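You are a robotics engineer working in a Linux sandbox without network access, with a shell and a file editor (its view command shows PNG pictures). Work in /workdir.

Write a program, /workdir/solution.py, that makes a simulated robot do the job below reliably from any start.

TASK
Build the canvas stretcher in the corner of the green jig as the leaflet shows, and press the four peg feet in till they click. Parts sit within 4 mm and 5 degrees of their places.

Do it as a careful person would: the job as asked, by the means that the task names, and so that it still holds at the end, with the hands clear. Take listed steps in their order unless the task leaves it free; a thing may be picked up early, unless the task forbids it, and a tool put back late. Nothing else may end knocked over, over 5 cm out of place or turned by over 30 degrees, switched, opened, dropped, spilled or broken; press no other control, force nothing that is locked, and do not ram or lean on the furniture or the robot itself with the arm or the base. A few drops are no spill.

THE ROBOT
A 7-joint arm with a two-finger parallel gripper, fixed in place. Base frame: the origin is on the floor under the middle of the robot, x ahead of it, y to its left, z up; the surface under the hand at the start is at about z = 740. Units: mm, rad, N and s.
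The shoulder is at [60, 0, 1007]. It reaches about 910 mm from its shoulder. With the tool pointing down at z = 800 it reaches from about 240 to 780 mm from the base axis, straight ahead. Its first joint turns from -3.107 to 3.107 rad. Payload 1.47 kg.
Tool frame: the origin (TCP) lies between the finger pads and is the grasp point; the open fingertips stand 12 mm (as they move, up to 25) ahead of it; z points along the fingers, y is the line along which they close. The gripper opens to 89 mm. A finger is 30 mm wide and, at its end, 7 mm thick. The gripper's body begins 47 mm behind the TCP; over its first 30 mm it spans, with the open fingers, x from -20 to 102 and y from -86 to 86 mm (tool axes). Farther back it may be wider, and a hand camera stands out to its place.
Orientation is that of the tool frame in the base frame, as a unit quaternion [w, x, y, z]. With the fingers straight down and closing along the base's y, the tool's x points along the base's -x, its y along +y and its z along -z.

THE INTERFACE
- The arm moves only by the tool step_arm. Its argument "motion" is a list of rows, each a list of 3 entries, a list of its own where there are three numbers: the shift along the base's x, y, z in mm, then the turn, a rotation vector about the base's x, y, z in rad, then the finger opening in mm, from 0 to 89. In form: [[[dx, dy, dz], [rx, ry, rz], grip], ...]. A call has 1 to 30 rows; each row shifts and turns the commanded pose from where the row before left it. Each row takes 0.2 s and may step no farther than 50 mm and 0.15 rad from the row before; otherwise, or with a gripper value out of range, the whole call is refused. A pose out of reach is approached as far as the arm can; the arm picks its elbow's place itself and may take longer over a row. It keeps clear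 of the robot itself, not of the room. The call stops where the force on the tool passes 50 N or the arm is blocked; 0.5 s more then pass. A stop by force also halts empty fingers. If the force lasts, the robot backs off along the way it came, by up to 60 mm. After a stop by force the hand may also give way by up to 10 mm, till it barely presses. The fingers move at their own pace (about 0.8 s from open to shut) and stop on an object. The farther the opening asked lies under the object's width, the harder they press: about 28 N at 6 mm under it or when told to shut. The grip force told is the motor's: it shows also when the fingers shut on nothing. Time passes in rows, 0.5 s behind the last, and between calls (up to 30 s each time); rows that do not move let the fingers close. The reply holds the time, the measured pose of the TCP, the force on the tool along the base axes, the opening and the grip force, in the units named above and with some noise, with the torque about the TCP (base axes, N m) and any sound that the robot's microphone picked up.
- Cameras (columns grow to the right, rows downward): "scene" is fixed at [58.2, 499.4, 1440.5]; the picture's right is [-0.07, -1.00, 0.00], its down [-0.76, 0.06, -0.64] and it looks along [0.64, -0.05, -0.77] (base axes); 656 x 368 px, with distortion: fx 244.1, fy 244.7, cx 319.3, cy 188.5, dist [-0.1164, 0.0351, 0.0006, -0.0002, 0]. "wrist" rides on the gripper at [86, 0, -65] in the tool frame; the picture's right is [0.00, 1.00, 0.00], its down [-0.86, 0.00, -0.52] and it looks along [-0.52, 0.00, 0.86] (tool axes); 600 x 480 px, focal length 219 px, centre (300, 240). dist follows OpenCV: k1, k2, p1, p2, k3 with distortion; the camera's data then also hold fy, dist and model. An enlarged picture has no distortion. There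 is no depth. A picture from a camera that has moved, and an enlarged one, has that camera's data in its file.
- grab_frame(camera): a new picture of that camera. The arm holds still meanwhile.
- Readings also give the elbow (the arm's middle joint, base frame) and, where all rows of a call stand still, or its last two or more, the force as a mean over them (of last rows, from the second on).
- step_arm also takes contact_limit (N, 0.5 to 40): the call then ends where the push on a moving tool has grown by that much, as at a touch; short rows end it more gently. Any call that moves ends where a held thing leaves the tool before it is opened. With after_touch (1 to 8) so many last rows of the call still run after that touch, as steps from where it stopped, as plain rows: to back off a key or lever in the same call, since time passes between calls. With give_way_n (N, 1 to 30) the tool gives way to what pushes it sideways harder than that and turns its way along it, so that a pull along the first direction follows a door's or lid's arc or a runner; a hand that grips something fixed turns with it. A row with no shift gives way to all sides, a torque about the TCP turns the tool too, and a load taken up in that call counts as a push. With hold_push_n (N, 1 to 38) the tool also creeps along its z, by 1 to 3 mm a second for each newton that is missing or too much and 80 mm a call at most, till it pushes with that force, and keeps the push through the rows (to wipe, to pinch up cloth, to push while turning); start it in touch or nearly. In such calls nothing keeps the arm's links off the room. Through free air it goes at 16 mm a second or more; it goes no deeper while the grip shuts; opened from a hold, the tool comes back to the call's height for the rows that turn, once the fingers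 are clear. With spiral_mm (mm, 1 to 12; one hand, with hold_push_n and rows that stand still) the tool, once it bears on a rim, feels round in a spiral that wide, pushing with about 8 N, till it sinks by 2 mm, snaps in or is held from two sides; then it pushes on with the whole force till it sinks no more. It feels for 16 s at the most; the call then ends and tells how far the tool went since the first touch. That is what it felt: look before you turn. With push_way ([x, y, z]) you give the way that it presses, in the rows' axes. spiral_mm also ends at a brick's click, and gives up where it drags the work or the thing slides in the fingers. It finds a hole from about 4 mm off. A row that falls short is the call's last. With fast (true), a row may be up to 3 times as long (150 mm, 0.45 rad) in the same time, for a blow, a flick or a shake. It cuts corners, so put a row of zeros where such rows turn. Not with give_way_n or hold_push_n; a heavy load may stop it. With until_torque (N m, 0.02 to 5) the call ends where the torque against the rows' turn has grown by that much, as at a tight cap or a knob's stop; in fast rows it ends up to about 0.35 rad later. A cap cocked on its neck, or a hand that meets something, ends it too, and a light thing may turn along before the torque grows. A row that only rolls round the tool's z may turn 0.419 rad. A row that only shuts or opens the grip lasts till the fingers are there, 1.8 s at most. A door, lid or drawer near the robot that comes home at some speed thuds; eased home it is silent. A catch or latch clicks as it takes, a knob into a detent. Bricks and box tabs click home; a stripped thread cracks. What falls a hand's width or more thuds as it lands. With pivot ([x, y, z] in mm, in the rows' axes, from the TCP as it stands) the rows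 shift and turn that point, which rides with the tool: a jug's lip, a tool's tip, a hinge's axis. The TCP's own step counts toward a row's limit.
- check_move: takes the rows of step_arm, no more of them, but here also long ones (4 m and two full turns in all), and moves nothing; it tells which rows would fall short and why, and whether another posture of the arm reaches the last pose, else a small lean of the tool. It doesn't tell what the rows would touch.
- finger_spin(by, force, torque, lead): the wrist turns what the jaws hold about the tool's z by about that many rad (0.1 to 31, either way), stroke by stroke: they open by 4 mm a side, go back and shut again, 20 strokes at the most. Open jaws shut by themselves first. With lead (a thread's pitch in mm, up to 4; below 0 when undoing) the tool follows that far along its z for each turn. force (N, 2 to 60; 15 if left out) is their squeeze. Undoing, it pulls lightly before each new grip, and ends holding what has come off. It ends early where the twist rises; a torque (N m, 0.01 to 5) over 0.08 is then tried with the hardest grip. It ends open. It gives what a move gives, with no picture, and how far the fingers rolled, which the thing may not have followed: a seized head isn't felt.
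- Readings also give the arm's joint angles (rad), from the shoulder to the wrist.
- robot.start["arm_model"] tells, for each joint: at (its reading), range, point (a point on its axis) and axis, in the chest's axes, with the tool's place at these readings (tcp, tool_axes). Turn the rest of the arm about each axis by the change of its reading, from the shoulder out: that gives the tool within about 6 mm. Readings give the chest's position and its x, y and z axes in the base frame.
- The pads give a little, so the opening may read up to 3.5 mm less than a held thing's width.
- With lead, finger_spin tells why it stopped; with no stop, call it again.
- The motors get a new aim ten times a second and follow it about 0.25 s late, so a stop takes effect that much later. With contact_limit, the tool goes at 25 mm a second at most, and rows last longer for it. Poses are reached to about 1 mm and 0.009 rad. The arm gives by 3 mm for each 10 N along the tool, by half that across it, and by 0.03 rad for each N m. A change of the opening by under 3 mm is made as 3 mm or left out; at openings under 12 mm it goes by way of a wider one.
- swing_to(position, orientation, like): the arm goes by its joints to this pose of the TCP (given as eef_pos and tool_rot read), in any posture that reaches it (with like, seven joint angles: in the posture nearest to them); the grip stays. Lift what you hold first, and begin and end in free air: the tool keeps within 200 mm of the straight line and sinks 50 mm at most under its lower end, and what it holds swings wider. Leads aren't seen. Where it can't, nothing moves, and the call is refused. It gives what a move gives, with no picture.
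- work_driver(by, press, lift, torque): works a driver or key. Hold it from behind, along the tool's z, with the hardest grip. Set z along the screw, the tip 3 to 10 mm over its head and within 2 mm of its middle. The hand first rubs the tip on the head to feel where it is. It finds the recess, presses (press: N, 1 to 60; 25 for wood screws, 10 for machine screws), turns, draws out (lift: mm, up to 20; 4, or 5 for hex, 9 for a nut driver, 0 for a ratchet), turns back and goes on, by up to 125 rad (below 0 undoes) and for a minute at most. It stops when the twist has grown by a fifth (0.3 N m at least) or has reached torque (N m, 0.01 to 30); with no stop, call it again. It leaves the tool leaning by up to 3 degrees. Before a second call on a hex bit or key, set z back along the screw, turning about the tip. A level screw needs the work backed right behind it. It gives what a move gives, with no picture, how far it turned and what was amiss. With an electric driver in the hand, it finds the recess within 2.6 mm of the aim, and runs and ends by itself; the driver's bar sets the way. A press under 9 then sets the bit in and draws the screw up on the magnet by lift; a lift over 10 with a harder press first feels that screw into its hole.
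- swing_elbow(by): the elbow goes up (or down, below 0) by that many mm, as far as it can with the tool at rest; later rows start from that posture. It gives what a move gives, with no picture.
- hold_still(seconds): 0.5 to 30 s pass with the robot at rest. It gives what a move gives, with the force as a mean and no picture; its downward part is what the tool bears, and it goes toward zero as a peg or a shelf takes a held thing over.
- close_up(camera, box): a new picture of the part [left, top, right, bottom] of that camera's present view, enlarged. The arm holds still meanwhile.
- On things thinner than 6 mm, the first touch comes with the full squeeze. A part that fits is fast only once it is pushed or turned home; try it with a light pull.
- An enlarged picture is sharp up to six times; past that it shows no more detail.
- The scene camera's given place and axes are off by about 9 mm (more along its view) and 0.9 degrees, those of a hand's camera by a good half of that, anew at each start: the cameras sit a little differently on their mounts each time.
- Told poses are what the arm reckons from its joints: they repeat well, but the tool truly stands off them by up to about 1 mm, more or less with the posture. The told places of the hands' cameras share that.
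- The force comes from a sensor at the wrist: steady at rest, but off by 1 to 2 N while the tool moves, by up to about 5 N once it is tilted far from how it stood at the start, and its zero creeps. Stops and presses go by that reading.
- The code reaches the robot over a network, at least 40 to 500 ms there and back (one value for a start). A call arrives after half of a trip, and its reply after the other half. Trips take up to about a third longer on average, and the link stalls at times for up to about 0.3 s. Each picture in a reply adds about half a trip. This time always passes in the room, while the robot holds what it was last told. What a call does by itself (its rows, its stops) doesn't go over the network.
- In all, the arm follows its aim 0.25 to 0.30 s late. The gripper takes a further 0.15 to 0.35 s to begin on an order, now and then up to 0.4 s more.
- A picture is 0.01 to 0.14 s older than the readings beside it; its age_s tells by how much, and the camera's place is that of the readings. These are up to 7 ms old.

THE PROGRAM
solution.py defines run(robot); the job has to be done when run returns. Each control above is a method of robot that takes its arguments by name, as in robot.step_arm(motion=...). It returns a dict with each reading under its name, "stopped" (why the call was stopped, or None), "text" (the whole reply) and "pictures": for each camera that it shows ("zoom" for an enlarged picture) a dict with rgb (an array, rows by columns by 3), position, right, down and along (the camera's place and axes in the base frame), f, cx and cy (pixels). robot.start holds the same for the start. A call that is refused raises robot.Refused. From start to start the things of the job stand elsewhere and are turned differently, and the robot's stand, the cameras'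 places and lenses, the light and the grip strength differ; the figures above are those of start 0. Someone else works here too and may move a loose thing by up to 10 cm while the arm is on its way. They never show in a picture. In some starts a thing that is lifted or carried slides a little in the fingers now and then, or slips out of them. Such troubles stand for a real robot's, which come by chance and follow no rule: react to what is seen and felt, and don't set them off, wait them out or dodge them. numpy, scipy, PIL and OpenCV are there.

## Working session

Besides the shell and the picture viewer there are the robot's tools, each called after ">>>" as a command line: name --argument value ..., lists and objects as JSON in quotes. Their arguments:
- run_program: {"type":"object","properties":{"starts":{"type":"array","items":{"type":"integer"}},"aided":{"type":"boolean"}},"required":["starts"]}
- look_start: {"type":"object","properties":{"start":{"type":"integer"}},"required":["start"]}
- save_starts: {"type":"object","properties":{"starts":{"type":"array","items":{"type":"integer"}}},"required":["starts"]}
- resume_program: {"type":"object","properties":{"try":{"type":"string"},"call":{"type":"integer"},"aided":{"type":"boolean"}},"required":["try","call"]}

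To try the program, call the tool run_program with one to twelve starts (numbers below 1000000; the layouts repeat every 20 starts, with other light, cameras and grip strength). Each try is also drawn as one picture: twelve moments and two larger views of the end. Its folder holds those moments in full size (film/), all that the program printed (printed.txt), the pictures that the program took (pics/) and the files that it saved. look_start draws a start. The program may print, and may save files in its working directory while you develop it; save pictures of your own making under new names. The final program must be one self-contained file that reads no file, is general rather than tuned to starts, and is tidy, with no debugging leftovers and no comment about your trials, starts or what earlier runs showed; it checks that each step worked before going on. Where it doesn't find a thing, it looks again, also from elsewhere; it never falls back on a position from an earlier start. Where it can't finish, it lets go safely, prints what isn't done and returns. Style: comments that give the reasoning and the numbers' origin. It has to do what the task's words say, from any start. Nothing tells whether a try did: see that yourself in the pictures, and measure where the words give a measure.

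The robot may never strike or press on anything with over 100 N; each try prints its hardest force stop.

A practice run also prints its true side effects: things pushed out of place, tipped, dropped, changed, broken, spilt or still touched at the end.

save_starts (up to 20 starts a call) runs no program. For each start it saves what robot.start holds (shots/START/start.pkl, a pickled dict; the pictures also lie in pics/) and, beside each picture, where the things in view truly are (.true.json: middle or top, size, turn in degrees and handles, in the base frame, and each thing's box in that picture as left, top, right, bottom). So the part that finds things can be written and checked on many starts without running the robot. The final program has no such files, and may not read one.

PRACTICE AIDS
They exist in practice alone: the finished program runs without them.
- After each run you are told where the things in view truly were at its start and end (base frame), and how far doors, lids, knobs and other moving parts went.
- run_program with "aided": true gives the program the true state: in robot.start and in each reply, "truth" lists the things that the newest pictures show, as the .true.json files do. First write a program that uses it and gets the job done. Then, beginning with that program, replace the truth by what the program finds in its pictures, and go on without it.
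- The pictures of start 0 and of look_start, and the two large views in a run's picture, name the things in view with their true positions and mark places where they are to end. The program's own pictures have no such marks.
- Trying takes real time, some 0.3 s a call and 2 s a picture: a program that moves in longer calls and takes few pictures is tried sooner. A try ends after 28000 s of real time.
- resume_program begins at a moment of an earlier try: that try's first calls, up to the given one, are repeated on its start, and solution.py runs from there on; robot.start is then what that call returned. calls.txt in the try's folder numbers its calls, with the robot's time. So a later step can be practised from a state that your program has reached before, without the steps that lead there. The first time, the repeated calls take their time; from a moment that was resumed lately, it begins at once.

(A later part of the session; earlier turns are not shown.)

```bash
cd /workdir && cat parts/5_bench.py
```

```text
# ---------------------------------------------------------------------------------------------
# The bench: what is where, and how to get about over it
# ---------------------------------------------------------------------------------------------

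class Bench:
    """Keeps the places of all things, moves the arm clear of them and takes pictures of them."""

    def __init__(self, robot):
        self.robot, self.arm = robot, Arm(robot)
        self.mount, self.gains = np.zeros(6), np.ones(3)
        self.table = TABLE_GUESS
        self.jig = None
        self.boards = self.rack = self.leaflet = self.cloths = joined([])
        self.loose, self.built = [], []         # parts still to be fitted, and parts on the jig
        self.held = None                        # the part in the fingers and its pose in the tool frame
        self.surveys = 0

    # ----- room to move

    def floors(self):
        """The boxes of what parts lie on: fingertips have to come close to these."""
        table = boxes(level([0, 0, self.table]), [(-2000, 2000, -2000, 2000, -200, 0)])
        return joined([table, self.boards] + ([boxes(self.jig, [JIG_PLATE])] if self.jig else []))

    def things(self, but=None):
        """The boxes of all else that is hard."""
        parts = [part.boxes() for part in self.loose + self.built if part is not but]
        return joined([self.rack, self.leaflet, *parts] + ([boxes(self.jig, JIG_FENCES)] if self.jig else []))

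    def obstacles(self, but=None):
        return joined([self.floors(), self.things(but), self.cloths])

    def load_boxes(self, pose):
        """The hand, and what it holds, at a pose."""
        hand = hand_boxes(pose, self.arm.width)
        return joined([hand, self.held[0].boxes(pose @ self.held[1])]) if self.held else hand

    def posture_for(self, pose, obstacles=None):
        """The easiest posture for a pose in which the arm keeps 15 mm off everything, or None."""
        obstacles = self.obstacles() if obstacles is None else obstacles
        clear = (angles for angles in self.arm.postures(pose) if gap(self.arm.link_boxes(angles), obstacles) > 15)
        return next(clear, None)

    # ----- getting about with an empty hand

    def travel(self, goal, posture=None):
        """Takes the hand to a pose in free air: straight if it is near, else up, over and down."""
        arm, obstacles = self.arm, self.obstacles()
        posture = self.posture_for(goal, obstacles) if posture is None else posture
        if posture is None:
            raise NoWay("a pose is out of the arm's reach")
        line = arm.line(goal)
        if (np.abs(posture - arm.angles).max() < 0.9
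                and all(gap(self.load_boxes(pose), obstacles) > 12 for pose in line[:-1]) and arm.can_follow(line)):
            arm.follow(line)
            return
        for height in self.table + np.array([110, 150, 200, 260, 330]):
            (start, first), (end, last) = self._raised(arm.aim, arm.angles, height), self._raised(goal, posture, height)
            if first is not None and last is not None and self._swing_is_clear(first, last, obstacles):
                if length(start.p - arm.aim.p) > 2:
                    arm.move(start)
                arm.swing(end, last)
                if length(goal.p - end.p) > 2:
                    arm.move(goal)
                return
        # With a joint near its stop the hand cannot rise straight, but the shoulder alone can lift it.
        lifted = arm.angles - 0.25 * np.eye(7)[1]
        higher = arm.forward(lifted)[0]
        helps = arm.aim.p[2] + 30 < higher.p[2] < self.table + 400
        if not (helps and self._swing_is_clear(arm.angles, lifted, obstacles)):
            raise NoWay("no clear way for the arm")
        arm.swing(higher, lifted)
        self.travel(goal, posture)

    def _raised(self, pose, posture, height):
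        """A pose raised to a height, and its posture; a stretched arm draws in as it rises."""
        if pose.p[2] >= height:
            return pose, posture
        for share in (0.0, 0.4):
            raised = pose.at_height(height).moved(-share * (height - pose.p[2]) * self.arm.outward(pose.p))
            angles = self.arm.solve(raised, posture)
            if np.isfinite(self.arm.strain(angles)) and np.abs(angles - posture).max() < 1.5:
                return raised, angles
        return None, None

    def _swing_is_clear(self, first, last, obstacles):
        for angles in np.linspace(first, last, 4 + int(np.abs(last - first).max() / 0.15)):
            moving = joined([self.load_boxes(self.arm.forward(angles)[0]), self.arm.link_boxes(angles)])
            if gap(moving, obstacles) < 20:
                return False
        return True

    # ----- pictures

    def _shot(self, picture):
        hand = boxes(self.arm.pose, fingertip_spans(self.arm.width) + link_spans(self.arm.width) + HAND_BODY[:1])
        return Shot(picture, self.mount, hand, self.gains)

    def _pixels(self, pose, points):
        local = (pose @ CAMERA @ nudged(Pose([0, 0, 0]), ANY_WAY, self.mount)).local(points)
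        return FOCAL_LENGTH * local[:, :2] / np.maximum(local[:, 2:], 1.0) + PICTURE_SIZE / 2

    def shoot(self, points=None):
        """A picture from the wrist camera, enlarged to just hold the given points."""
        if points is not None:
            pixels = self._pixels(self.arm.pose, points)
            low, high = pixels.min(0).clip(0, PICTURE_SIZE), pixels.max(0).clip(0, PICTURE_SIZE)
            size = PICTURE_SIZE * max(((high - low + 12) / PICTURE_SIZE).max(), 1 / 6)     # sharp up to six times
            if size[0] < 0.9 * PICTURE_SIZE[0]:
                corner = ((low + high - size) / 2).clip(0, PICTURE_SIZE - size)
                box = [int(value) for value in (*corner, *(corner + size))]
                return self._shot(self.robot.close_up(camera="wrist", box=box)["pictures"]["zoom"])
        return self._shot(self.robot.grab_frame(camera="wrist")["pictures"]["wrist"])

    def go_to_view(self, eye, points, headings=None):
        """Puts the camera at the eye, or as near as it gets, with the points clear of the fingers."""
        arm, obstacles = self.arm, self.obstacles()
        inward = -arm.outward(eye)
        if headings is None:
            headings = [heading_of(arm.aim), *(bearing(inward) + np.arange(-120, 121, 30) * DEG)]
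        for shift in (0 * inward, 40 * inward, -40 * inward, 80 * inward + 30 * Z, 140 * inward + 30 * Z):
            options = []
            for heading, lean in itertools.product(headings, np.array([0, -10, -20, -32, 15]) * DEG):
                R = aimed(heading, lean)
                pose = Pose(eye + shift - R @ CAMERA.p, R)
                pixels = self._pixels(pose, points)
                # The fingers come into the picture below its row 275.
                lost = np.maximum([12, 12] - pixels, pixels - [588, 268]).clip(0).sum(1).mean()
                options.append((lost / 4 + length(turn_between(arm.aim.R, R)), pose))
            for _, pose in sorted(options, key=lambda option: option[0])[:16]:
                posture = self.posture_for(pose, obstacles) if gap(self.load_boxes(pose), obstacles) > 20 else None
                if posture is not None and arm.strain(posture) < 0.9:
                    try:
                        return self.travel(pose, posture)
                    except NoWay:
                        continue
        raise NoWay("no place to look from")

    def look(self, eye, points, headings=None):
        self.go_to_view(eye, points, headings)
        return self.shoot(points)

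    # ----- the jig and the camera

    def find_jig(self, pictures):
        """Finds the jig roughly: in the pictures at hand, and then from above, with a new heading each time."""
        arm, top = self.arm, self.table + PLATE
        patch = spot_jig(pictures, top)
        # Without a sight of it, the camera is taken round at about half the arm's reach.
        round_about = itertools.cycle(arm.shoulder + 380 * rot(angle * DEG * Z) @ X for angle in (0, 50, -50))
        ring = 170 * np.array([rot(angle * DEG * Z) @ X for angle in range(0, 360, 45)])
        for heading in np.array([0, 0, 60, -60, 0, 90, -90, 0]) * DEG:
            below = np.r_[(patch[0].p if patch else next(round_about))[:2], top]
            # The camera looks back under the hand, so it sees all of the plate from beyond its middle.
            heading += bearing(-arm.outward(below))
            self.go_to_view(below + rot(heading * Z) @ [-50, 0, 320], below + ring, [heading])
            shot = self.shoot()
            for bridged in (False, True):
                patch = spot_jig([shot], top, bridged)
                jig = patch and patch[1].min() > 120 and orient_jig(shot, patch[0])
                if jig and fit_jig([shot], jig, joined([]), (24, 12, 6, 3, 1.2)):
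                    return jig, shot
        raise Trouble("the green jig is nowhere to be seen")

    def set_up(self):
        """Finds the jig, feels its height, and learns from it how the wrist camera sits and sees."""
        arm, pictures = self.arm, self.robot.start["pictures"]
        self.jig, first_shot = self.find_jig([Shot(pictures["scene"]), self._shot(pictures["wrist"])])
        # Till the leaflet is seen, all the room behind the jig counts as taken by it.
        self.leaflet = leaflet_boxes(self.jig @ Pose([0, JIG_PLATE[3] + 10, -PLATE]), 700)
        above = Pose(self.jig([0, 0, tip(OPEN) + 70]), aimed(bearing(-self.jig.y)))
        self.travel(above)
        arm.grip(40)
        arm.move(above.at_height(self.jig.p[2] + tip(40) + 15), step=20)
        if not arm.shift(-30 * Z, step=1.5, touch=2.5):
            raise Trouble("the jig's plate was not felt")
        self.jig = self.jig.at_height(arm.pose.p[2] - tip(arm.width))
        self.table = self.jig.p[2] - PLATE
        arm.shift(70 * Z)
        arm.grip(OPEN)
        self._calibrate([first_shot])
        self._place_leaflet()

    def _calibrate(self, shots):
        """High views tell the camera's turn, and low ones tell its shift from a tilt."""
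        outline = corners(boxes(self.jig, [JIG_PLATE]))
        for height in (290, 320):
            for side in (-1, 1):
                sideways = side * self.jig.x - 0.15 * self.jig.y
                for place, way in (((120 * side, 50), -self.jig.y), ((-70 * side, -10), sideways)):
                    shots.append(self.look(self.jig([*place, height]), outline, [bearing(way)]))
            self.mount, jig = calibrate(shots, self.jig, np.zeros(6), (24, 16, 10, 6, 3, 1.5))
            if fit_jig(shots, jig, joined([]), (1.5,)):
                break
        else:
            raise Trouble("the pictures of the jig do not agree")
        for side in (1, -1):
            corner = jig([(side * x, y, 0) for x in (40, 155) for y in (-145, -10)])
            for way in (side * jig.x - 0.15 * jig.y, -jig.y)[::side]:
                shots.append(self.look(jig([70 * side, -50, 135]), corner, [bearing(way)]))
        self.mount, self.jig = calibrate(shots, jig, self.mount, (4, 2, 1.2))
        self.gains = colour_gains(shots, self.jig)

    def _place_leaflet(self):
        behind = self.jig([(x, y, -PLATE) for x in (-320, 320) for y in (150, 280)])
        for eye in ((0, 20, 330), (-70, -10, 370), (70, -10, 370)):
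            self.go_to_view(self.jig(eye), behind)
            leaflet = find_leaflet(self.shoot(), self.jig.at_height(self.table))
            if leaflet is not None:
                self.leaflet = leaflet
                return

    def _move_jig(self, jig):
        """What is built on the jig goes with it."""
        for part in self.built:
            part.pose = jig @ self.jig.inverse() @ part.pose
        self.jig = jig

    def measure_work(self):
        """Measures the jig and the bars on it from above. Returns the bars that are not to be seen there."""
        lost = [part for part in self.built if isinstance(part, Bar)]
        for eye in ((0, 20, 305), (40, -40, 290)):
            shot = self._look_at_jig(self.jig(eye))
            for bar in list(lost):
                mark, fitted = fit_built_bar(shot, bar, self.things(but=bar))
                if mark > 0.65:
                    bar.pose = fitted.pose
                    lost.remove(bar)
            if not lost:
                break
        return lost

    def _look_at_jig(self, eye):
        """Measures the jig, and returns the picture with its camera placed by the jig.

        So the arm's own errors drop out of where the bars lie on it.
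        """
        cover = joined(part.boxes() for part in self.loose + self.built)
        for attempt in range(2):
            shot = self.look(eye, corners(boxes(self.jig, [JIG_PLATE])))
            for reaches in ((6, 3, 1.2), (24, 12, 6, 3, 1.2)):
                seen = fit_jig([shot], self.jig, cover, reaches)
                if seen and abs(seen.p[2] - self.jig.p[2]) < 5:
                    self._move_jig(level([*seen.p[:2], self.jig.p[2]], bearing(seen.x)))
                    shot.place(self.jig @ seen.inverse() @ shot.camera)
                    return shot
            if not attempt:
                self._move_jig(self.find_jig([shot])[0])
        raise Trouble("the jig's edges are not to be made out")

    # ----- the loose parts

    def survey(self):
        """Looks over the table on both sides of the jig and on it, each time from other places."""
        sway = (0, 50, -50)[self.surveys % 3]
        self.surveys += 1
        table, views = self.jig.at_height(self.table), {}
        for side in (1, 0, -1):
            eyes = ([(side * 250, 60 - sway), (side * (400 + abs(sway)), sway - 70)] if side
                    else [(80, sway), (-80, sway - 40)])
            area = self.jig([(side * 350 + x, y, 0) for x in (-220, 220) for y in (-210, 210)])
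            views[side] = [self.look(self.jig([x, y, 320]), area) for x, y in eyes]
        beside = {1: (155, 660, -270, 280), -1: (-660, -155, -270, 280)}
        self.boards = joined(find_slab(views[side], table, span, BOARD, is_blue) for side, span in beside.items())
        self.rack = joined(find_slab(views[side], table, span, RACK, is_brown) for side, span in beside.items())
        self.cloths = joined(find_cloths(views[side], table, span) for side, span in beside.items())
        self.loose = []
        fixed = joined([boxes(self.jig, [JIG_PLATE]), self.things()])
        # A plane half way up a board serves for bars on the table and on the boards alike.
        zones = [(views[1], table.moved(BOARD / 2 * Z), (60, 660, -280, 280)),
                 (views[0], self.jig, (-280, 280, -270, 270)),
                 (views[-1], table.moved(BOARD / 2 * Z), (-660, -60, -280, 280))]
        self._take([peg for shots, frame, span in zones for peg in find_pegs(shots, frame, span)], fixed)
        for on_edge, raised in ((False, 0), (False, THICK), (True, 0)):
            kinds = [kind for kind in (LONG, SHORT, BRACE) if self.missing(kind.name)]
            if kinds:
                self._take([bar for shots, frame, span in zones
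                            for bar in find_bars(shots, frame.moved(raised * Z), span, kinds, fixed, on_edge)], fixed)

    def missing(self, name):
        return PART_COUNTS[name] - sum(part.name == name for part in self.loose + self.built)

    def _take(self, found, fixed):
        """Takes the best fits as loose parts, as far as they are missing and get in nothing's way."""
        for mark, part in sorted(found, key=lambda entry: -entry[0]):
            taken = joined([fixed] + [other.boxes() for other in self.loose])
            if (mark > 0.55 and self.missing(part.name) and 2 < part.pose.p[2] - self.table < 70
                    and gap(part.boxes(), taken) > -5):
                part.take_pose(part.pose)
                self.loose.append(part)

    def inspect(self, part):
        """Measures a loose part from two sides. Raises Trouble if it is not where it was."""
        outline = corners(part.boxes())
        outline = outline + 14 * unit(outline - part.pose.p)
        across = unit(np.cross(Z, part.pose.x)) if abs(part.pose.x[2]) < 0.9 else self.jig.x
        across = across * np.sign(across @ (self.arm.aim.p - part.pose.p))
        aside, above = (125, 205) if isinstance(part, Bar) else (70, 165)
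        shots = [self.look(part.pose.p + side * aside * across + above * Z, outline) for side in (1, -1)]
        others = self.things(but=part)
        mark, fitted = fit_loose_bar(shots, part, others) if isinstance(part, Bar) else fit_loose_peg(shots, part)
        if mark < 0.6:
            raise Trouble(f"the {part.name} is not where it was")
        part.take_pose(fitted.pose)
        if part.name == LONG.name and not part.on_edge:
            self._find_mortise(part, shots)

    def _find_mortise(self, bar, shots):
        """Turns a long bar's frame so that its y points out of its mortise.

        From above one sees only the slot's floor, which may look like the bar's side; a lower view goes deeper in.
        """
        others, middle = self.things(but=bar), bar.pose([(x, y, 0) for x in (-40, 40) for y in (-25, 25)])
        evidence = sum(mortise_evidence(shot, bar, others) for shot in shots)
        for side in (1, -1)[::int(np.copysign(1, evidence))]:
            if abs(evidence) < 0.17:
                with suppress(NoWay):
                    evidence += mortise_evidence(self.look(bar.pose([0, 150 * side, 125]), middle), bar, others)
        if abs(evidence) < 0.07:
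            raise Trouble("the long bar's mortise is not to be made out")
        bar.pose = bar.pose @ level([0, 0, 0], np.pi * (evidence < 0))
```

```bash
cd /workdir && sed -n 780,830p runs/044_start63/log.txt | cut -c1-260; cat parts/dev_log.py | head -80
```

```text
## slide bias 0.25 0.26 
679 1064s hold_still {'seconds': 0.5} -> [345.4, 396.5, 985.0] F [-0.1, -0.5, 1.2] w 57.9 q [0.955,0.031,-0.082,1.963,0.192,1.129,-1.560]  
## CHECKPOINT 679 
## plant near right peg
681 1067s step_arm n10 d[ 280.8 -237.9 -151. ] w0.00 g58  -> [626.6, 158.6, 834.4] F [0.4, -0.5, 1.5] w 57.9 q [0.456,0.625,-0.298,1.573,0.367,1.091,-2.344]  
682 close_up {'camera': 'wrist', 'box': [281, 206, 381, 286]}
683 1068s step_arm n1 d[ 0.   0.  14.9] w0.00 g58  -> [626.6, 158.5, 849.2] F [-0.1, -0.6, 1.2] w 57.9 q [0.457,0.604,-0.302,1.562,0.353,1.117,-2.330]  
684 1070s swing_to  -> [678.5, 77.6, 849.5] F [-0.1, -0.6, 1.3] w 57.9 q [0.063,0.590,0.016,1.587,0.197,0.911,-1.318]  
685 1071s step_arm n1 d[ -0.4   0.2 -14.8] w0.00 g58  -> [677.8, 78.0, 835.3] F [-0.1, -0.6, 1.6] w 57.9 q [0.066,0.602,0.016,1.614,0.201,0.864,-1.316]  
686 close_up {'camera': 'wrist', 'box': [124, 72, 272, 191]}
## inspect peg f[433.8, 72.5, -10.4]/108 
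## pick_up peg f[433.8, 72.5, -10.4]/108 w19/41 cost 0.0 hold [-6.  0. 21.] lean 23
687 1075s step_arm n1 d[0. 0. 0.] w0.00 g41  -> [677.6, 78.0, 834.9] F [-0.2, -0.7, 1.2] w 41.1 q [0.066,0.602,0.016,1.614,0.199,0.864,-1.316]  
688 1076s step_arm n1 d[ 0.   0.  14.9] w0.00 g41  -> [677.6, 77.6, 848.7] F [0.0, -0.5, 1.2] w 41.1 q [0.066,0.583,0.016,1.604,0.195,0.894,-1.309]  
689 1081s swing_to  -> [634.5, 173.4, 849.5] F [-0.1, -0.4, 1.3] w 41.1 q [0.227,0.428,-0.005,1.913,0.564,0.614,1.822]  
690 1082s step_arm n1 d[ -0.1  -0.1 -34.4] w0.00 g41  -> [634.5, 173.2, 814.7] F [-0.2, -0.4, 1.5] w 41.1 q [0.215,0.492,0.017,1.923,0.609,0.539,1.772]  
691 close_up {'camera': 'wrist', 'box': [249, 188, 349, 268]}
692 1084s step_arm n4 d[ -0.6  -0.5 -10. ] w0.00 g41  -> [634.2, 172.1, 805.6] F [-0.2, -0.6, 1.7] w 41.1 q [0.209,0.510,0.026,1.925,0.623,0.520,1.754]  
693 1085s step_arm n4 d[-0.4  0.7 -3. ] w0.01 g41  -> [633.4, 173.4, 802.3] F [0.0, -0.3, 1.6] w 41.1 q [0.208,0.517,0.030,1.925,0.625,0.518,1.744]  
694 1088s step_arm n10 d[  0.   0. -28.] w0.00 g41 {'contact_limit': 4.0} -> [633.1, 173.5, 774.1] F [-0.2, -0.4, 1.5] w 41.1 q [0.194,0.578,0.054,1.918,0.660,0.466,1.698]  
695 1090s step_arm n1 d[0. 0. 0.] w0.00 g27  -> [633.0, 173.3, 774.0] F [-0.2, -0.4, 1.5] w 27.3 q [0.194,0.578,0.054,1.918,0.660,0.466,1.698]  
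696 1093s step_arm n12 d[ 0.  0. -7.] w0.00 g27 {'contact_limit': 2.5} -> [633.5, 173.5, 768.7] F [-0.2, -0.5, 2.0] w 27.3 q [0.192,0.590,0.058,1.916,0.665,0.457,1.691] {'stopped in row 12': "the force on the tool changed by as much as was asked; the commanded
697 1094s step_arm n1 d[0. 0. 0.] w0.00 g0  -> [633.4, 173.6, 768.9] F [-0.4, -0.4, 1.8] w 18.9 q [0.192,0.590,0.058,1.916,0.665,0.457,1.691]  
## carry 
699 1102s step_arm n30 d[-219.8  206.5   47.6] w2.68 g0  -> [413.9, 379.7, 816.3] F [0.3, -0.9, 0.9] w 18.9 q [0.483,0.698,0.408,1.525,-0.178,1.368,0.284]  
700 1108s step_arm n28 d[-100.3  -84.     6.2] w1.99 g0  -> [313.5, 296.2, 822.5] F [0.0, -0.1, 1.5] w 18.9 q [-1.119,1.094,1.316,2.716,0.452,0.305,-2.171]  
701 1110s step_arm n2 d[ 0.  0. 23.] w0.00 g0  -> [313.7, 296.2, 845.4] F [-0.1, -0.2, 1.4] w 18.9 q [-1.173,1.056,1.403,2.737,0.464,0.335,-2.114]  
702 close_up {'camera': 'wrist', 'box': [244, 259, 354, 347]}
## _aim_peg in hand [ 1.4  0.2 20.6] [-0.92  0.01  0.4 ] hole off [0.  0.3 0. ] 
703 1112s step_arm n7 d[ -0.2   0.6 -25.6] w0.02 g0 {'contact_limit': 4.0} -> [313.8, 296.4, 819.6] F [-0.1, -0.3, 1.5] w 18.9 q [-1.107,1.079,1.318,2.716,0.442,0.297,-2.149]  
704 1114s step_arm n4 d[ 0.  0. -4.] w0.00 g0  -> [313.6, 296.2, 815.2] F [0.0, -0.1, 1.4] w 18.9 q [-1.098,1.087,1.300,2.714,0.438,0.290,-2.155]  
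705 1115s step_arm n4 d[-0.1 -0.2 -3. ] w0.01 g0  -> [313.7, 296.3, 812.1] F [0.1, -0.2, 1.4] w 18.9 q [-1.087,1.084,1.293,2.709,0.436,0.286,-2.154]  
706 1120s step_arm n19 d[  0.   0. -13.] w0.00 g0 {'contact_limit': 2.5} -> [313.5, 296.6, 801.8] F [0.0, -0.5, 2.0] w 18.9 q [-1.065,1.105,1.257,2.700,0.426,0.272,-2.173] {'stopped in row 18': "the force on the tool changed by as much as was asked; the comman
## _feel_in True [-0.   0.6 -7.2] n706 pads 0.2 
707 1121s step_arm n1 d[0. 0. 0.] w0.00 g33  -> [313.5, 296.6, 801.8] F [0.0, -0.4, 1.6] w 32.4 q [-1.065,1.105,1.257,2.700,0.426,0.271,-2.173]  
708 1122s step_arm n3 d[ 0.  0. 45.] w0.00 g33  -> [312.9, 296.2, 846.3] F [0.1, -0.3, 1.6] w 32.4 q [-1.173,1.031,1.424,2.740,0.447,0.330,-2.065]  
709 1124s hold_still {'seconds': 0.5} -> [313.1, 296.4, 846.1] F [0.0, -0.3, 1.5] w 32.4 q [-1.171,1.033,1.421,2.740,0.447,0.332,-2.066]  
## CHECKPOINT 709 
## press near right peg
710 1125s step_arm n1 d[0. 0. 0.] w0.00 g0  -> [313.0, 296.3, 846.1] F [0.0, -0.3, 1.5] w 0.0 q [-1.171,1.033,1.421,2.740,0.447,0.332,-2.066]  
## TROUBLE in press no clear way for the arm
711 1126s step_arm n1 d[0. 0. 0.] w0.00 g0  -> [313.0, 296.3, 846.1] F [0.1, -0.3, 1.6] w 0.0 q [-1.171,1.033,1.421,2.740,0.447,0.332,-2.066]  
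712 1128s step_arm n1 d[0. 0. 0.] w0.00 g89  -> [313.1, 296.2, 846.4] F [0.1, -0.4, 1.5] w 88.8 q [-1.173,1.033,1.422,2.740,0.445,0.332,-2.065]  
## TROUBLE in survey no place to look from
713 1137s step_arm n1 d[0. 0. 0.] w0.00 g89  -> [313.1, 296.2, 846.4] F [0.1, -0.3, 1.4] w 88.8 q [-1.173,1.033,1.422,2.740,0.445,0.332,-2.065]  
## TROUBLE in survey no place to look from
714 1144s step_arm n1 d[0. 0. 0.] w0.00 g89  -> [313.1, 296.2, 846.4] F [0.2, -0.2, 1.4] w 88.8 q [-1.173,1.033,1.422,2.740,0.445,0.332,-2.065]  
## TROUBLE in survey no place to look from
715 1152s step_arm n1 d[0. 0. 0.] w0.00 g89  -> [313.1, 296.2, 846.4] F [0.2, -0.4, 1.4] w 88.8 q [-1.173,1.033,1.422,2.740,0.445,0.332,-2.065]  
## TROUBLE in survey no place to look from
716 1161s step_arm n1 d[0. 0. 0.] w0.00 g89  -> [313.1, 296.2, 846.4] F [0.1, -0.4, 1.4] w 88.8 q [-1.173,1.033,1.422,2.740,0.445,0.332,-2.065]  


# ---- development only
import os, pickle, time as _time
_LOG = [None]
class LogRobot:
    def __init__(s, robot):
        _LOG[0] = s
        s._r = robot; s.start = robot.start; s.Refused = robot.Refused; s.n = 0; s.shots = []; s.f = open('log.txt', 'w')
    def note(s, *a):
        print(*a, file=s.f, flush=True)
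    def __getattr__(s, name):
        fn = getattr(s._r, name)
        def call(**k):
            try:
                r = fn(**k)
            except s.Refused as e:
                s.note('REFUSED', name, e); raise
            s.n += 1
            if name == 'step_arm':
                m = k['motion']; d = np.sum([x[0] for x in m], 0); w = np.sum([x[1] for x in m], 0)
                arg = 'n%d d%s w%.2f g%.0f %s' % (len(m), np.round(d, 1), np.linalg.norm(w), m[-1][2], {a: b for a, b in k.items() if a != 'motion'} or '')
            else:
                arg = '' if name in ('check_move', 'swing_to') else k
            if name == 'check_move':
                if 'would fall short' in r: s.note(s.n, name, r['text'][:160])
            elif name in ('grab_frame', 'close_up'):
                s.note(s.n, name, arg)
            else:
                extra = {a: b for a, b in r.items() if a not in ('text', 'time', 'eef_pos', 'tool_rot', 'wrist_force', 'wrist_torque', 'width', 'grip_force', 'joint angles', 'elbow', 'chest position', 'chest axes', 'pictures', 'mean force', 'truth', 'stopped', 'stops so far') and not a.startswith('joints allow')}
                s.note(s.n, '%.0fs' % r['time'], name, arg, '->', r['eef_pos'], 'F', r['wrist_force'], 'w', r['width'], 'q', '[%s]' % ','.join('%.3f' % v for v in r['joint angles']), extra or '', ('TOUCH' if 'as was asked' in r['stopped'] else r['stopped'][:70]) if r['stopped'] else '')
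            return r
        return call
_shot0 = Bench._shot
def _shot(self, picture):
    s = _shot0(self, picture)
    self.robot.shots.append(dict(n=self.robot.n, pic={k: v for k, v in picture.items() if k != 'rgb'}, hand=s.hand, mount=self.mount.copy(), tool=(self.arm.pose.p, self.arm.pose.R), width=self.arm.width,
                                 jig=None if self.jig is None else (self.jig.p, self.jig.R), png=cv2.imencode('.png', picture['rgb'])[1].tobytes()))
    return s
Bench._shot = _shot
def dump(robot):
    pickle.dump(robot.shots, open('shots.pkl', 'wb'))
import io as _io
class _P(pickle.Pickler):
    def persistent_id(s, o):
        if isinstance(o, BarKind): return ('kind', o.name)
        if isinstance(o, type) and globals().get(o.__name__) is o and o is not Rotation and o is not partial: return ('class', o.__name__)
        if isinstance(o, Edges):
            for k in (LONG, SHORT, BRACE):
                for a in ('flat', 'on_edge'):
                    if getattr(k, a) is o: return ('edges', k.name, a)
class _U(pickle.Unpickler):
    def persistent_load(s, t):
        K = {k.name: k for k in (LONG, SHORT, BRACE)}
        return K[t[1]] if t[0] == 'kind' else globals()[t[1]] if t[0] == 'class' else getattr(K[t[1]], t[2])
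def checkpoint(self, what=''):
    self.robot.hold_still(seconds=0.5)
    st = {k: v for k, v in self.__dict__.items() if k not in ('robot', 'arm')}
    st['_aim'], st['_opening'], st['_n'] = self.arm.aim, self.arm.opening, self.robot.n
    st['_model'] = {k: self.robot.start[k] for k in ('arm_model', 'chest position')}
    with open('state_%d.pkl' % self.robot.n, 'wb') as f: _P(f).dump(st)
    self.robot.note('## CHECKPOINT', self.robot.n, what)
def restore(robot, blob):
    import base64
    st = _U(_io.BytesIO(base64.b64decode(blob))).load()
    robot.start = {**st.pop('_model'), **robot.start}
    b = Job(robot); b.arm.aim, b.arm.opening, robot.n = st.pop('_aim'), st.pop('_opening'), st.pop('_n')
    b.__dict__.update(st)
    return b
def _where(b, p):
    return '%s%s/%d%s' % (p.name[:5], b.jig.local(p.pose.p).round(1).tolist(), round(wrap(bearing(p.pose.x) - bearing(b.jig.x)) / DEG), ' STANDS' if stands(p) else '')
def _hook(cls, name, after=None, before=None):
    f = getattr(cls, name)
    def g(self, *a, **k):
        if before: self.robot.note('##', name, before(self, *a, **k))
        t = _time.process_time()
        try: r = f(self, *a, **k)
        except Trouble as e:
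            if not getattr(e, 'noted', 0): e.noted = 1; self.robot.note('## TROUBLE in', name, e)
            raise
```

```bash
cd /workdir && cat parts/6_hand.py
```

```text
# ---------------------------------------------------------------------------------------------
# Picking up, carrying and setting down
# ---------------------------------------------------------------------------------------------

HOVER = 45.0        # the open fingers wait this far over their grip, well over all that lies about
TOUCH = 3.0         # N: over the 2 N that the sensor is off in motion, under the 7 N that slide the jig


class Grip:
    """A way to take a part: the tool's pose in the part's frame, and the openings on and off it."""

    def __init__(self, hold, width, opening, cost):
        self.hold, self.width, self.opening, self.cost = hold, width, opening, cost


def bar_grips(bar, depths=(14.5, 9.5, 6.5)):
    """Grips across a bar, best at its middle, upright, deep, and with the fingers well open."""
    upright = Pose([0, 0, 0], rot(-bar.on_edge * np.pi / 2 * X))
    width, height = (THICK, bar.kind.width) if bar.on_edge else (bar.kind.width, THICK)
    last = int((bar.kind.half_body - 17) // 16)
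    for heading, place, lean, depth, room in itertools.product(
            (0, np.pi), 16 * np.arange(-last, last + 1), np.array([0, 12, -12, 24, -24]) * DEG, depths, (24, 16, 9)):
        R = aimed(heading, lean)
        # The depth is that of the pads' lowest corner.
        tips = np.array([place, 0, height / 2 - depth + PAD_HALF_WIDTH * abs(np.sin(lean))])
        cost = abs(place) / 60 + 2.5 * abs(lean) + (14.5 - depth) / 8 + (24 - room) / 20
        yield Grip(upright @ Pose(tips - tip(width) * R[:, 2], R), width, width + room, cost)


def peg_grip(R, spot, on_pad, width, room, cost):
    """A grip on a lying peg that puts a spot of its axis on the pads: so far off their middle and their tips."""
    hold = Pose(spot * X - R @ [on_pad[0], 0, tip(width) - on_pad[1]], R)
    return Grip(hold, width, width + room, cost + (22 - room) / 20)


def planting_grips():
    """Grips across a lying peg that leave its pin free, and the camera on top once the pin points down.

    The fingers lean so that the hand then clears the frame. The pads' lowest corner skims the table,
    and so they bear on both the head and the flange.
    """
    grips = []
    for (rank, lean), room in itertools.product(enumerate((22, 26, 18, 31)), (22, 14, 8)):
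        R = aimed(0, lean * DEG)
        over_tips = (PEG_RADIUS - 1.5 - PAD_HALF_WIDTH * np.sin(lean * DEG)) * Z @ R
        grips.append(peg_grip(R, 3, (over_tips[0], -over_tips[2]), 2 * PEG_RADIUS, room, rank / 4))
    return grips


def shifting_grips(peg):
    """Any grips that get a peg out of an awkward place, such as against the rack or over a board's edge."""
    across = 2 * PEG_RADIUS
    if peg.on_head:
        return [Grip(Pose([tip(across) - 4, 0, 0], rot(angle * DEG * X) @ rot(-np.pi / 2 * Y)), across, across + 22, 0)
                for angle in range(0, 360, 45)]
    # Heading, spot, width, how far aside the pads may stand, and cost: across the middle, the head
    # or the flange; end to end; and aslant, from the head's rim to the flange's on the other side.
    ways = [(0, 0, across, 0, 0.0), (0, -11, across, 11.5, 0.6), (0, 11, across, 11.5, 0.6),
            (90, (PEG_HEAD + PEG_POINT) / 2, PEG_POINT - PEG_HEAD, 11.5, 0.9),
            (45, 1, 34, 8, 1.5), (-45, 1, 34, 8, 1.5)]
    # However the peg slopes, the fingers close along a level line.
    return [peg_grip(peg.slope.T @ aimed((heading + about) * DEG, lean * DEG), spot, (aside, depth), width, room,
                     cost + abs(lean) / 30 + abs(aside) / 15 + (7.5 - depth) / 4)
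            for (heading, spot, width, most, cost), about, lean, aside, depth, room in itertools.product(
                ways, (0, 180), (0, 15, -15, 30, -30, -45, -60), (0, 8, -8, 11.5, -11.5), (7.5, 5.5, 3.8), (22, 10))
            if abs(aside) <= most]


def turning_path(start, end, other_way, stops):
    """Poses 20 mm or 0.1 rad apart that turn about the vertical the short way round, or the other way.

    A stop on the way is a point with the shares of that turn, and of the tilt, that are done by then.
    """
    turn = wrap(heading_of(end) - heading_of(start))
    tilt = turn_between(start.R, rot(-turn * Z) @ end.R)
    turn -= other_way * 2 * np.pi * np.sign(turn)
    states = [np.r_[start.p, 0, 0]]
    for stop in [*stops, np.r_[end.p, 1, 1]]:
        leg = stop - states[-1]
        count = int(np.ceil(max(length(leg[:2]) / 20, length(leg[3:] * [turn, length(tilt)]) / 0.1, 1)))
        states.extend(np.linspace(states[-1], stop, count + 1)[1:])
    return [Pose(state[:3], rot(state[3] * turn * Z) @ rot(state[4] * tilt) @ start.R) for state in states]


class Handler(Bench):
    """Moves parts about the bench."""

    def __init__(self, robot):
        super().__init__(robot)
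        self.failed = []        # the tool's poses in grips that did not work

    def crowding(self, pose, opening, part, sink=0.0):
        """How tight it is for the hand at a pose: 0 with room to spare, infinite where it would hit.

        All but the fingertips are taken to sink by so much more.
        """
        hand = hand_boxes(pose, opening)
        hand[4:, 0] -= sink * Z
        room = gap(hand, self.things(but=part), 10)
        if room < 1.2 or gap(hand[:4], self.floors(), 5) < 0.8 or gap(hand[4:], self.floors(), 5) < 4:
            return np.inf
        # A cloth gives way and is known only roughly, so it may be brushed if nothing else will do.
        return max(7 - room, 0) / 3 + max(5 - gap(hand, self.cloths, 5), 0) / 6

    def choose_grip(self, part, grips, goals, carried=True, sink=0.0):
        """The easiest grip with room for the hand where the part lies and at a goal, and a way between.

        Returns the grip, the posture for it and the goal, or None.
        """
        options = []
        for grip in grips:
            pose = part.pose @ grip.hold
            cost = grip.cost + self.crowding(pose, grip.opening, part)
            cost += sum(length(pose.p - other.p) < 5 and length(pose.R - other.R) < 0.1 for other in self.failed)
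            options += [(cost, grip, goal) for goal in goals if np.isfinite(cost)]
        obstacles, postures, best = joined([self.floors(), self.things(but=part)]), {}, (np.inf, None)

        def posture_at(pose):
            key = tuple(np.r_[pose.p / 12, 20 * pose.R.ravel()].round())     # poses this close share a posture
            if key not in postures:
                postures[key] = self.posture_for(pose, obstacles)
            return postures[key]

        # The dearer checks come last, and only while a grip can still beat the best one by a fair margin.
        for cost, grip, goal in sorted(options, key=lambda option: option[0]):
            if cost > best[0] - 0.25:
                break
            start, end = part.pose @ grip.hold, goal @ grip.hold
            cost += self.arm.strain(posture_at(start))
            if cost < best[0]:
                cost += self.crowding(end, grip.width + 12, part, sink)
            if cost < best[0]:
                cost += self.arm.strain(posture_at(end))
            if cost < best[0] - 0.05:
                if not carried or any(self.carry_paths(part, grip.hold, grip.width, start, posture_at(start), goal)):
                    best = cost, (grip, posture_at(start), goal)
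        return best[1]

    def carry_paths(self, part, hold, width, start, posture, goal, margin=1.0):
        """Clear paths from a grip to over a goal, the lowest first: a part that slips has then not far to fall.

        The heights take a part over the fences, the frame, a peg in the frame, and then over anything.
        """
        obstacles, inside_hand = joined([self.floors(), self.things(but=part)]), hold.inverse()

        def load_at(pose):
            return joined([hand_boxes(pose, width), part.boxes(pose @ inside_hand)])

        # The routes are those of the part, with the tool's orientation: straight, or by way of the jig.
        first, last = Pose((start @ inside_hand).p, start.R), Pose(goal.p, goal.R @ hold.R)
        routes = list(itertools.product((False, True), [[]] + [[np.r_[self.jig([0, -40, 0]), a, a]] for a in (1, 0)]))
        # A peg that slips may roll far. So it heads away from the table's edge, and is stood up only over the frame.
        if goal.x[2] < -0.8:
            routes[:0] = itertools.product((False, True), [[np.r_[self.jig([0, 40, 0]), a, 0]] for a in (0.5, 1)])
        for height in self.jig.p[2] + np.array([26, 39, 57, 80, 115]):
            if height < max(goal.p[2] + 12, first.p[2] - 1):
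                continue
            for other_way, stops in routes:
                high = [pose.at_height(height).moved(-pose.R @ inside_hand.p)
                        for pose in turning_path(first, last, other_way, stops)]
                if any(gap(load, obstacles, 8) < 7 * margin or gap(load, self.cloths, 1) < -12
                       for load in map(load_at, high[1:])):
                    continue
                low = [self._sagging(high, part, inside_hand, load_at)] if isinstance(part, Peg) else []
                for path in low + [high]:
                    path = self.arm.line(path[0], 12, start) + path[1:]
                    postures = self.arm.track(path, posture, 0.2 * margin - 0.05)
                    if postures and all(gap(self.arm.link_boxes(angles), obstacles, 16) > 12 * margin
                                        for angles in postures[::3]):
                        yield path

    def _sagging(self, path, peg, inside_hand, load_at):
        """A peg's path, lowered as far as there is room wherever the peg still lies level.

        It stays over the level of the jig's top, and so over any part that has been moved unseen.
        """
        obstacles = joined([self.obstacles(but=peg), boxes(self.jig, [(-2000, 2000, -2000, 2000, -PLATE, 0)])])
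        rooms = [0.0 if abs((pose @ inside_hand).x[2]) > 0.4 else
                 next(by for by in itertools.count(0.0, 5) if gap(load_at(pose.moved(-(by + 5) * Z)), obstacles, 8) < 7)
                 for pose in path]
        # It rises a pose or two ahead of what is in its way, since the arm cuts corners.
        return [pose.moved(-by * Z) for pose, by in zip(path, uniform_filter1d(minimum_filter1d(rooms, 5), 3))]

    def pick_up(self, part, grip, posture):
        """Grips a loose part, after a last look from just over it."""
        arm = self.arm
        self.failed.append(part.pose @ grip.hold)
        arm.grip(grip.opening)
        hover = (part.pose @ grip.hold).moved(HOVER * part.up)
        self.travel(hover, arm.solve(hover, posture))
        shot, before = self.shoot(corners(part.boxes())), part.pose
        if isinstance(part, Bar):
            mark, fitted = fit_bar([shot], part, self.things(but=part), LEVEL_WAYS, (5, 2.5, 1.2))
        else:
            mark, fitted = fit_peg_at_height(shot, part)
        if mark < 0.55 or length(fitted.pose.p - before.p) > 7:
            raise Trouble(f"the {part.name} is not where it was")
        part.pose = before.moved(fitted.pose.p - before.p) if stands(part) else fitted.pose
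        pose = part.pose @ grip.hold
        if isinstance(part, Bar) or stands(part):
            self.lower_round(part, pose)
        else:       # the fingertips go right down to get well round the peg; nearly shut first, or they drag its board
            self.lower_round(part, pose.moved(4 * Z))
            arm.grip(min(grip.opening, grip.width + 8))
            arm.shift(-7 * Z, step=0.6, touch=TOUCH - 0.5)
        self.close_on(part, grip.width)
        # Shutting draws the part to the middle between the pads.
        seen, planned = (arm.pose.inverse() @ part.pose).p, grip.hold.inverse()
        self.held = part, Pose([seen[0], planned.p[1], seen[2]], planned.R)
        self.loose.remove(part)
        self.failed.pop()

    def lower_round(self, part, pose):
        """Lowers the open fingers round a part, feeling for anything in their way."""
        arm = self.arm
        arm.arrive(pose.moved(28 * part.up), -part.up)
        if arm.move(pose, step=3, touch=TOUCH + 1):
            if (arm.pose.p - pose.p) @ part.up > 3:
                raise Trouble(f"the fingers met something beside the {part.name}")
            arm.shift(1.5 * part.up)     # it was the table

    def close_on(self, part, width):
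        # The pads give, so the opening may read up to 3.5 mm less than the width.
        least = 2 * PEG_RADIUS if isinstance(part, Peg) else width      # a peg taken aslant may turn straight
        if not least - 5.5 < self.arm.grip(0) < width + 2.5:
            self.arm.grip(min(max(width, self.arm.width) + 10, OPEN))
            raise Trouble(f"the fingers did not close on the {part.name}")

    def carry(self, goal):
        """Carries the held part to over a goal."""
        arm, (part, inside_hand) = self.arm, self.held
        width = arm.width
        # The grip is never quite as planned, so a path that was just clear may need some of its margins.
        paths = (path for margin in (1.0, 0.4)
                 for path in self.carry_paths(part, inside_hand.inverse(), width, arm.aim, arm.angles, goal, margin))
        path = next(filter(arm.can_follow, paths), None)
        if path is None:
            raise NoWay(f"no way to carry the {part.name}")
        arm.follow(path)
        if arm.width < width - 6:
            raise Trouble(f"the {part.name} has slipped out")

    def measure_held_bar(self):
        """Sees how the held bar lies in the fingers now: it may have slid."""
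        bar = self.held[0]
        bar.pose = self.arm.pose @ self.held[1]
        mark, fitted = fit_held_bar(self.shoot(corners(bar.boxes())), bar)
        if mark > 0.65:
            self.held = bar, self.arm.pose.inverse() @ fitted.pose

    def set_down(self, goal):
        """Lowers the held part on to what is under a goal, by feel, and lets go of it."""
        arm, (part, inside_hand) = self.arm, self.held
        pose = goal @ inside_hand.inverse()
        arm.move(pose.at_height(max(arm.aim.p[2], pose.p[2] + 8)), step=15)
        if not arm.move(pose.moved(4 * Z), step=4, touch=TOUCH + 1):
            arm.shift(-10 * Z, step=0.8, touch=TOUCH)
        if arm.pose.p[2] - pose.p[2] > 8:
            arm.shift(15 * Z)
            raise NoWay(f"something is in the {part.name}'s way")
        self.let_go()

    def let_go(self):
        """Opens the fingers by 7 mm a side and lifts them clear."""
        arm, (part, inside_hand) = self.arm, self.held
        part.pose, self.held = arm.pose @ inside_hand, None
        self.loose.append(part)
        arm.grip(min(arm.width + 14, OPEN))
        if abs(arm.pose.y[2]) > 0.4:    # the part leans on the lower pad, which would stand it up again
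            arm.shift(-22 * arm.pose.z, step=2)
        arm.shift(HOVER * Z, step=15)

    def lay_bys(self, part, on_jig):
        """Places with room for a part on the boards, and perhaps on the jig: the roomy and near ones.

        A part that stands is tilted there beyond its balance (28 degrees for a bar), to sink on to its side.
        """
        if isinstance(part, Bar):
            tilts = [rot(angle * DEG * X) for angle in ((48, 132) if part.on_edge else (0,))]
        else:
            tilts = [rot(-35 * DEG * Y) if part.on_head else part.slope if abs(part.pose.x[2]) < 0.5 else np.eye(3)]
        rests = [Pose(-corners(part.boxes(Pose([0, 0, 0], R)))[:, 2].min() * Z, R) for R in tilts]
        things, options = joined([self.things(but=part), self.cloths]), []
        for slab in joined([self.boards] + [boxes(self.jig, [JIG_PLATE])] * on_jig):
            top = Pose(slab[0] + slab[4, 2] * Z, slab[1:4].T)
            for x, y, quarter, rest in itertools.product(range(-120, 121, 15), range(-120, 121, 15), range(4), rests):
                pose = top @ level([x, y, 0], quarter * np.pi / 2) @ rest
                margin = (slab[4] - np.abs(top.local(corners(part.boxes(pose)))))[:, :2].min()
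                # A bar may jut out over the slab's edge; a peg may roll, so it is kept well inside.
                room = margin + (25 if isinstance(part, Bar) else -20)
                if room > 9 and (room := min(room, gap(part.boxes(pose), things, 28))) > 9:
                    options.append((length(pose.p - part.pose.p) / 40 - room, pose))
        places = []
        for _, pose in sorted(options, key=lambda option: option[0]):
            if all(length(pose.p - other.p) > 50 or length(pose.R - other.R) > 0.1 for other in places):
                places.append(pose)
        return places[:24]

    def put_aside(self, part, on_jig, serves=None):
        """Lays a loose part down in a free place that serves. Returns False if there is no way to."""
        grips = list(bar_grips(part)) if isinstance(part, Bar) else shifting_grips(part)
        # Where it lies now does not serve, and a place much like it would be a near thing at best.
        places = [place for place in self.lay_bys(part, on_jig)
                  if serves is None or length(place.p - part.pose.p) > 40 or place.x @ part.pose.x < 0.8]
        while plan := self.choose_grip(part, grips, places):
            grip, posture, place = plan
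            if serves is None or serves(part.at_rest(place)):
                stood = stands(part)
                self.pick_up(part, grip, posture)
                self.carry(place)
                self.set_down(place)
                part.pose = part.at_rest(place)
                if stood:
                    self.survey()
                return True
            places.remove(place)
        return False

    def drag_clear(self, part):
        """Drags a part away from what leaves the fingers no room beside it. Returns False if that would not help.

        The shut fingertips press on its top: their rubber holds better than what it lies on. It goes by 18 mm,
        a finger's thickness and its play, and may push a board along by as much.
        """
        arm, heights = self.arm, corners(part.boxes())[:, 2]
        below_plate = bool(heights.min() < self.jig.p[2] - 5)
        walls = joined([self.things(but=part)] + [boxes(self.jig, [JIG_PLATE])] * below_plate)
        top = level([*part.pose.p[:2], heights.max()], bearing(part.pose.x))
        places = [part.pose.moved(18 * rot(angle * DEG * Z) @ top.x) for angle in (90, 270, 0, 180, 45, 135, 225, 315)]
        place = max(places, key=lambda pose: round(gap(part.boxes(pose), walls, 25)))
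        if gap(part.boxes(place), walls, 25) < gap(part.boxes(), walls, 25) + 4:
            return False
        presses = []
        for heading, lean in itertools.product(np.arange(4) * np.pi / 2, np.array([0, 15, -15, 30, -30]) * DEG):
            R = aimed(heading, lean)
            hold = Pose((3 + PAD_HALF_WIDTH * abs(np.sin(lean))) * Z - tip(0) * R[:, 2], R)
            presses.append(Grip(part.pose.inverse() @ top @ hold, 0, 0, 2.5 * abs(lean)))
        plan = self.choose_grip(part, presses, [place], carried=False)
        if not plan:
            return False
        over = part.pose @ plan[0].hold
        arm.grip(0)
        self.travel(over.moved(HOVER * Z), arm.solve(over.moved(HOVER * Z), plan[1]))
        arm.arrive(over.moved(8 * Z), -Z)
        if arm.shift(-(11 + top.p[2] - part.pose.p[2]) * Z, step=1, touch=TOUCH):
            arm.shift(-5 * Z)       # about 10 N
            arm.shift(place.p - part.pose.p, step=1.5)
        arm.shift(HOVER * Z, step=15)
        arm.grip(OPEN)
        self.survey()
        return True

    def free_hand(self):
        """After a mishap: lets go of what the fingers hold, without dropping it, and lifts them clear."""
        arm = self.arm
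        arm.follow([arm.aim])       # gives fingers that have lost their part the time to shut
        if self.held and arm.width > 8:
            self._lay_held_down()
        self.held = None
        if arm.opening == 0 and arm.width > 8:
            arm.grip(min(arm.width + 10, OPEN))
        if arm.aim.p[2] < self.table + 100:
            arm.shift(HOVER * Z, step=15)
        arm.grip(OPEN)

    def _lay_held_down(self):
        arm, (part, inside_hand) = self.arm, self.held
        part.pose, hold = arm.pose @ inside_hand, inside_hand.inverse()
        for place in self.lay_bys(part, on_jig=True):
            # The pads may reach a little lower than a peg that has slid between them.
            if np.isfinite(self.crowding(place.moved(4 * Z) @ hold, arm.width + 12, part)):
                with suppress(NoWay):
                    self.carry(place)
                    return self.set_down(place)
        # With no way to a free place, it is lowered on to whatever is under it.
        arm.shift(-(arm.aim.p[2] - self.table) * Z, step=3, touch=TOUCH)
        return self.let_go()


def stands(part):
    return part.on_edge if isinstance(part, Bar) else part.on_head
```

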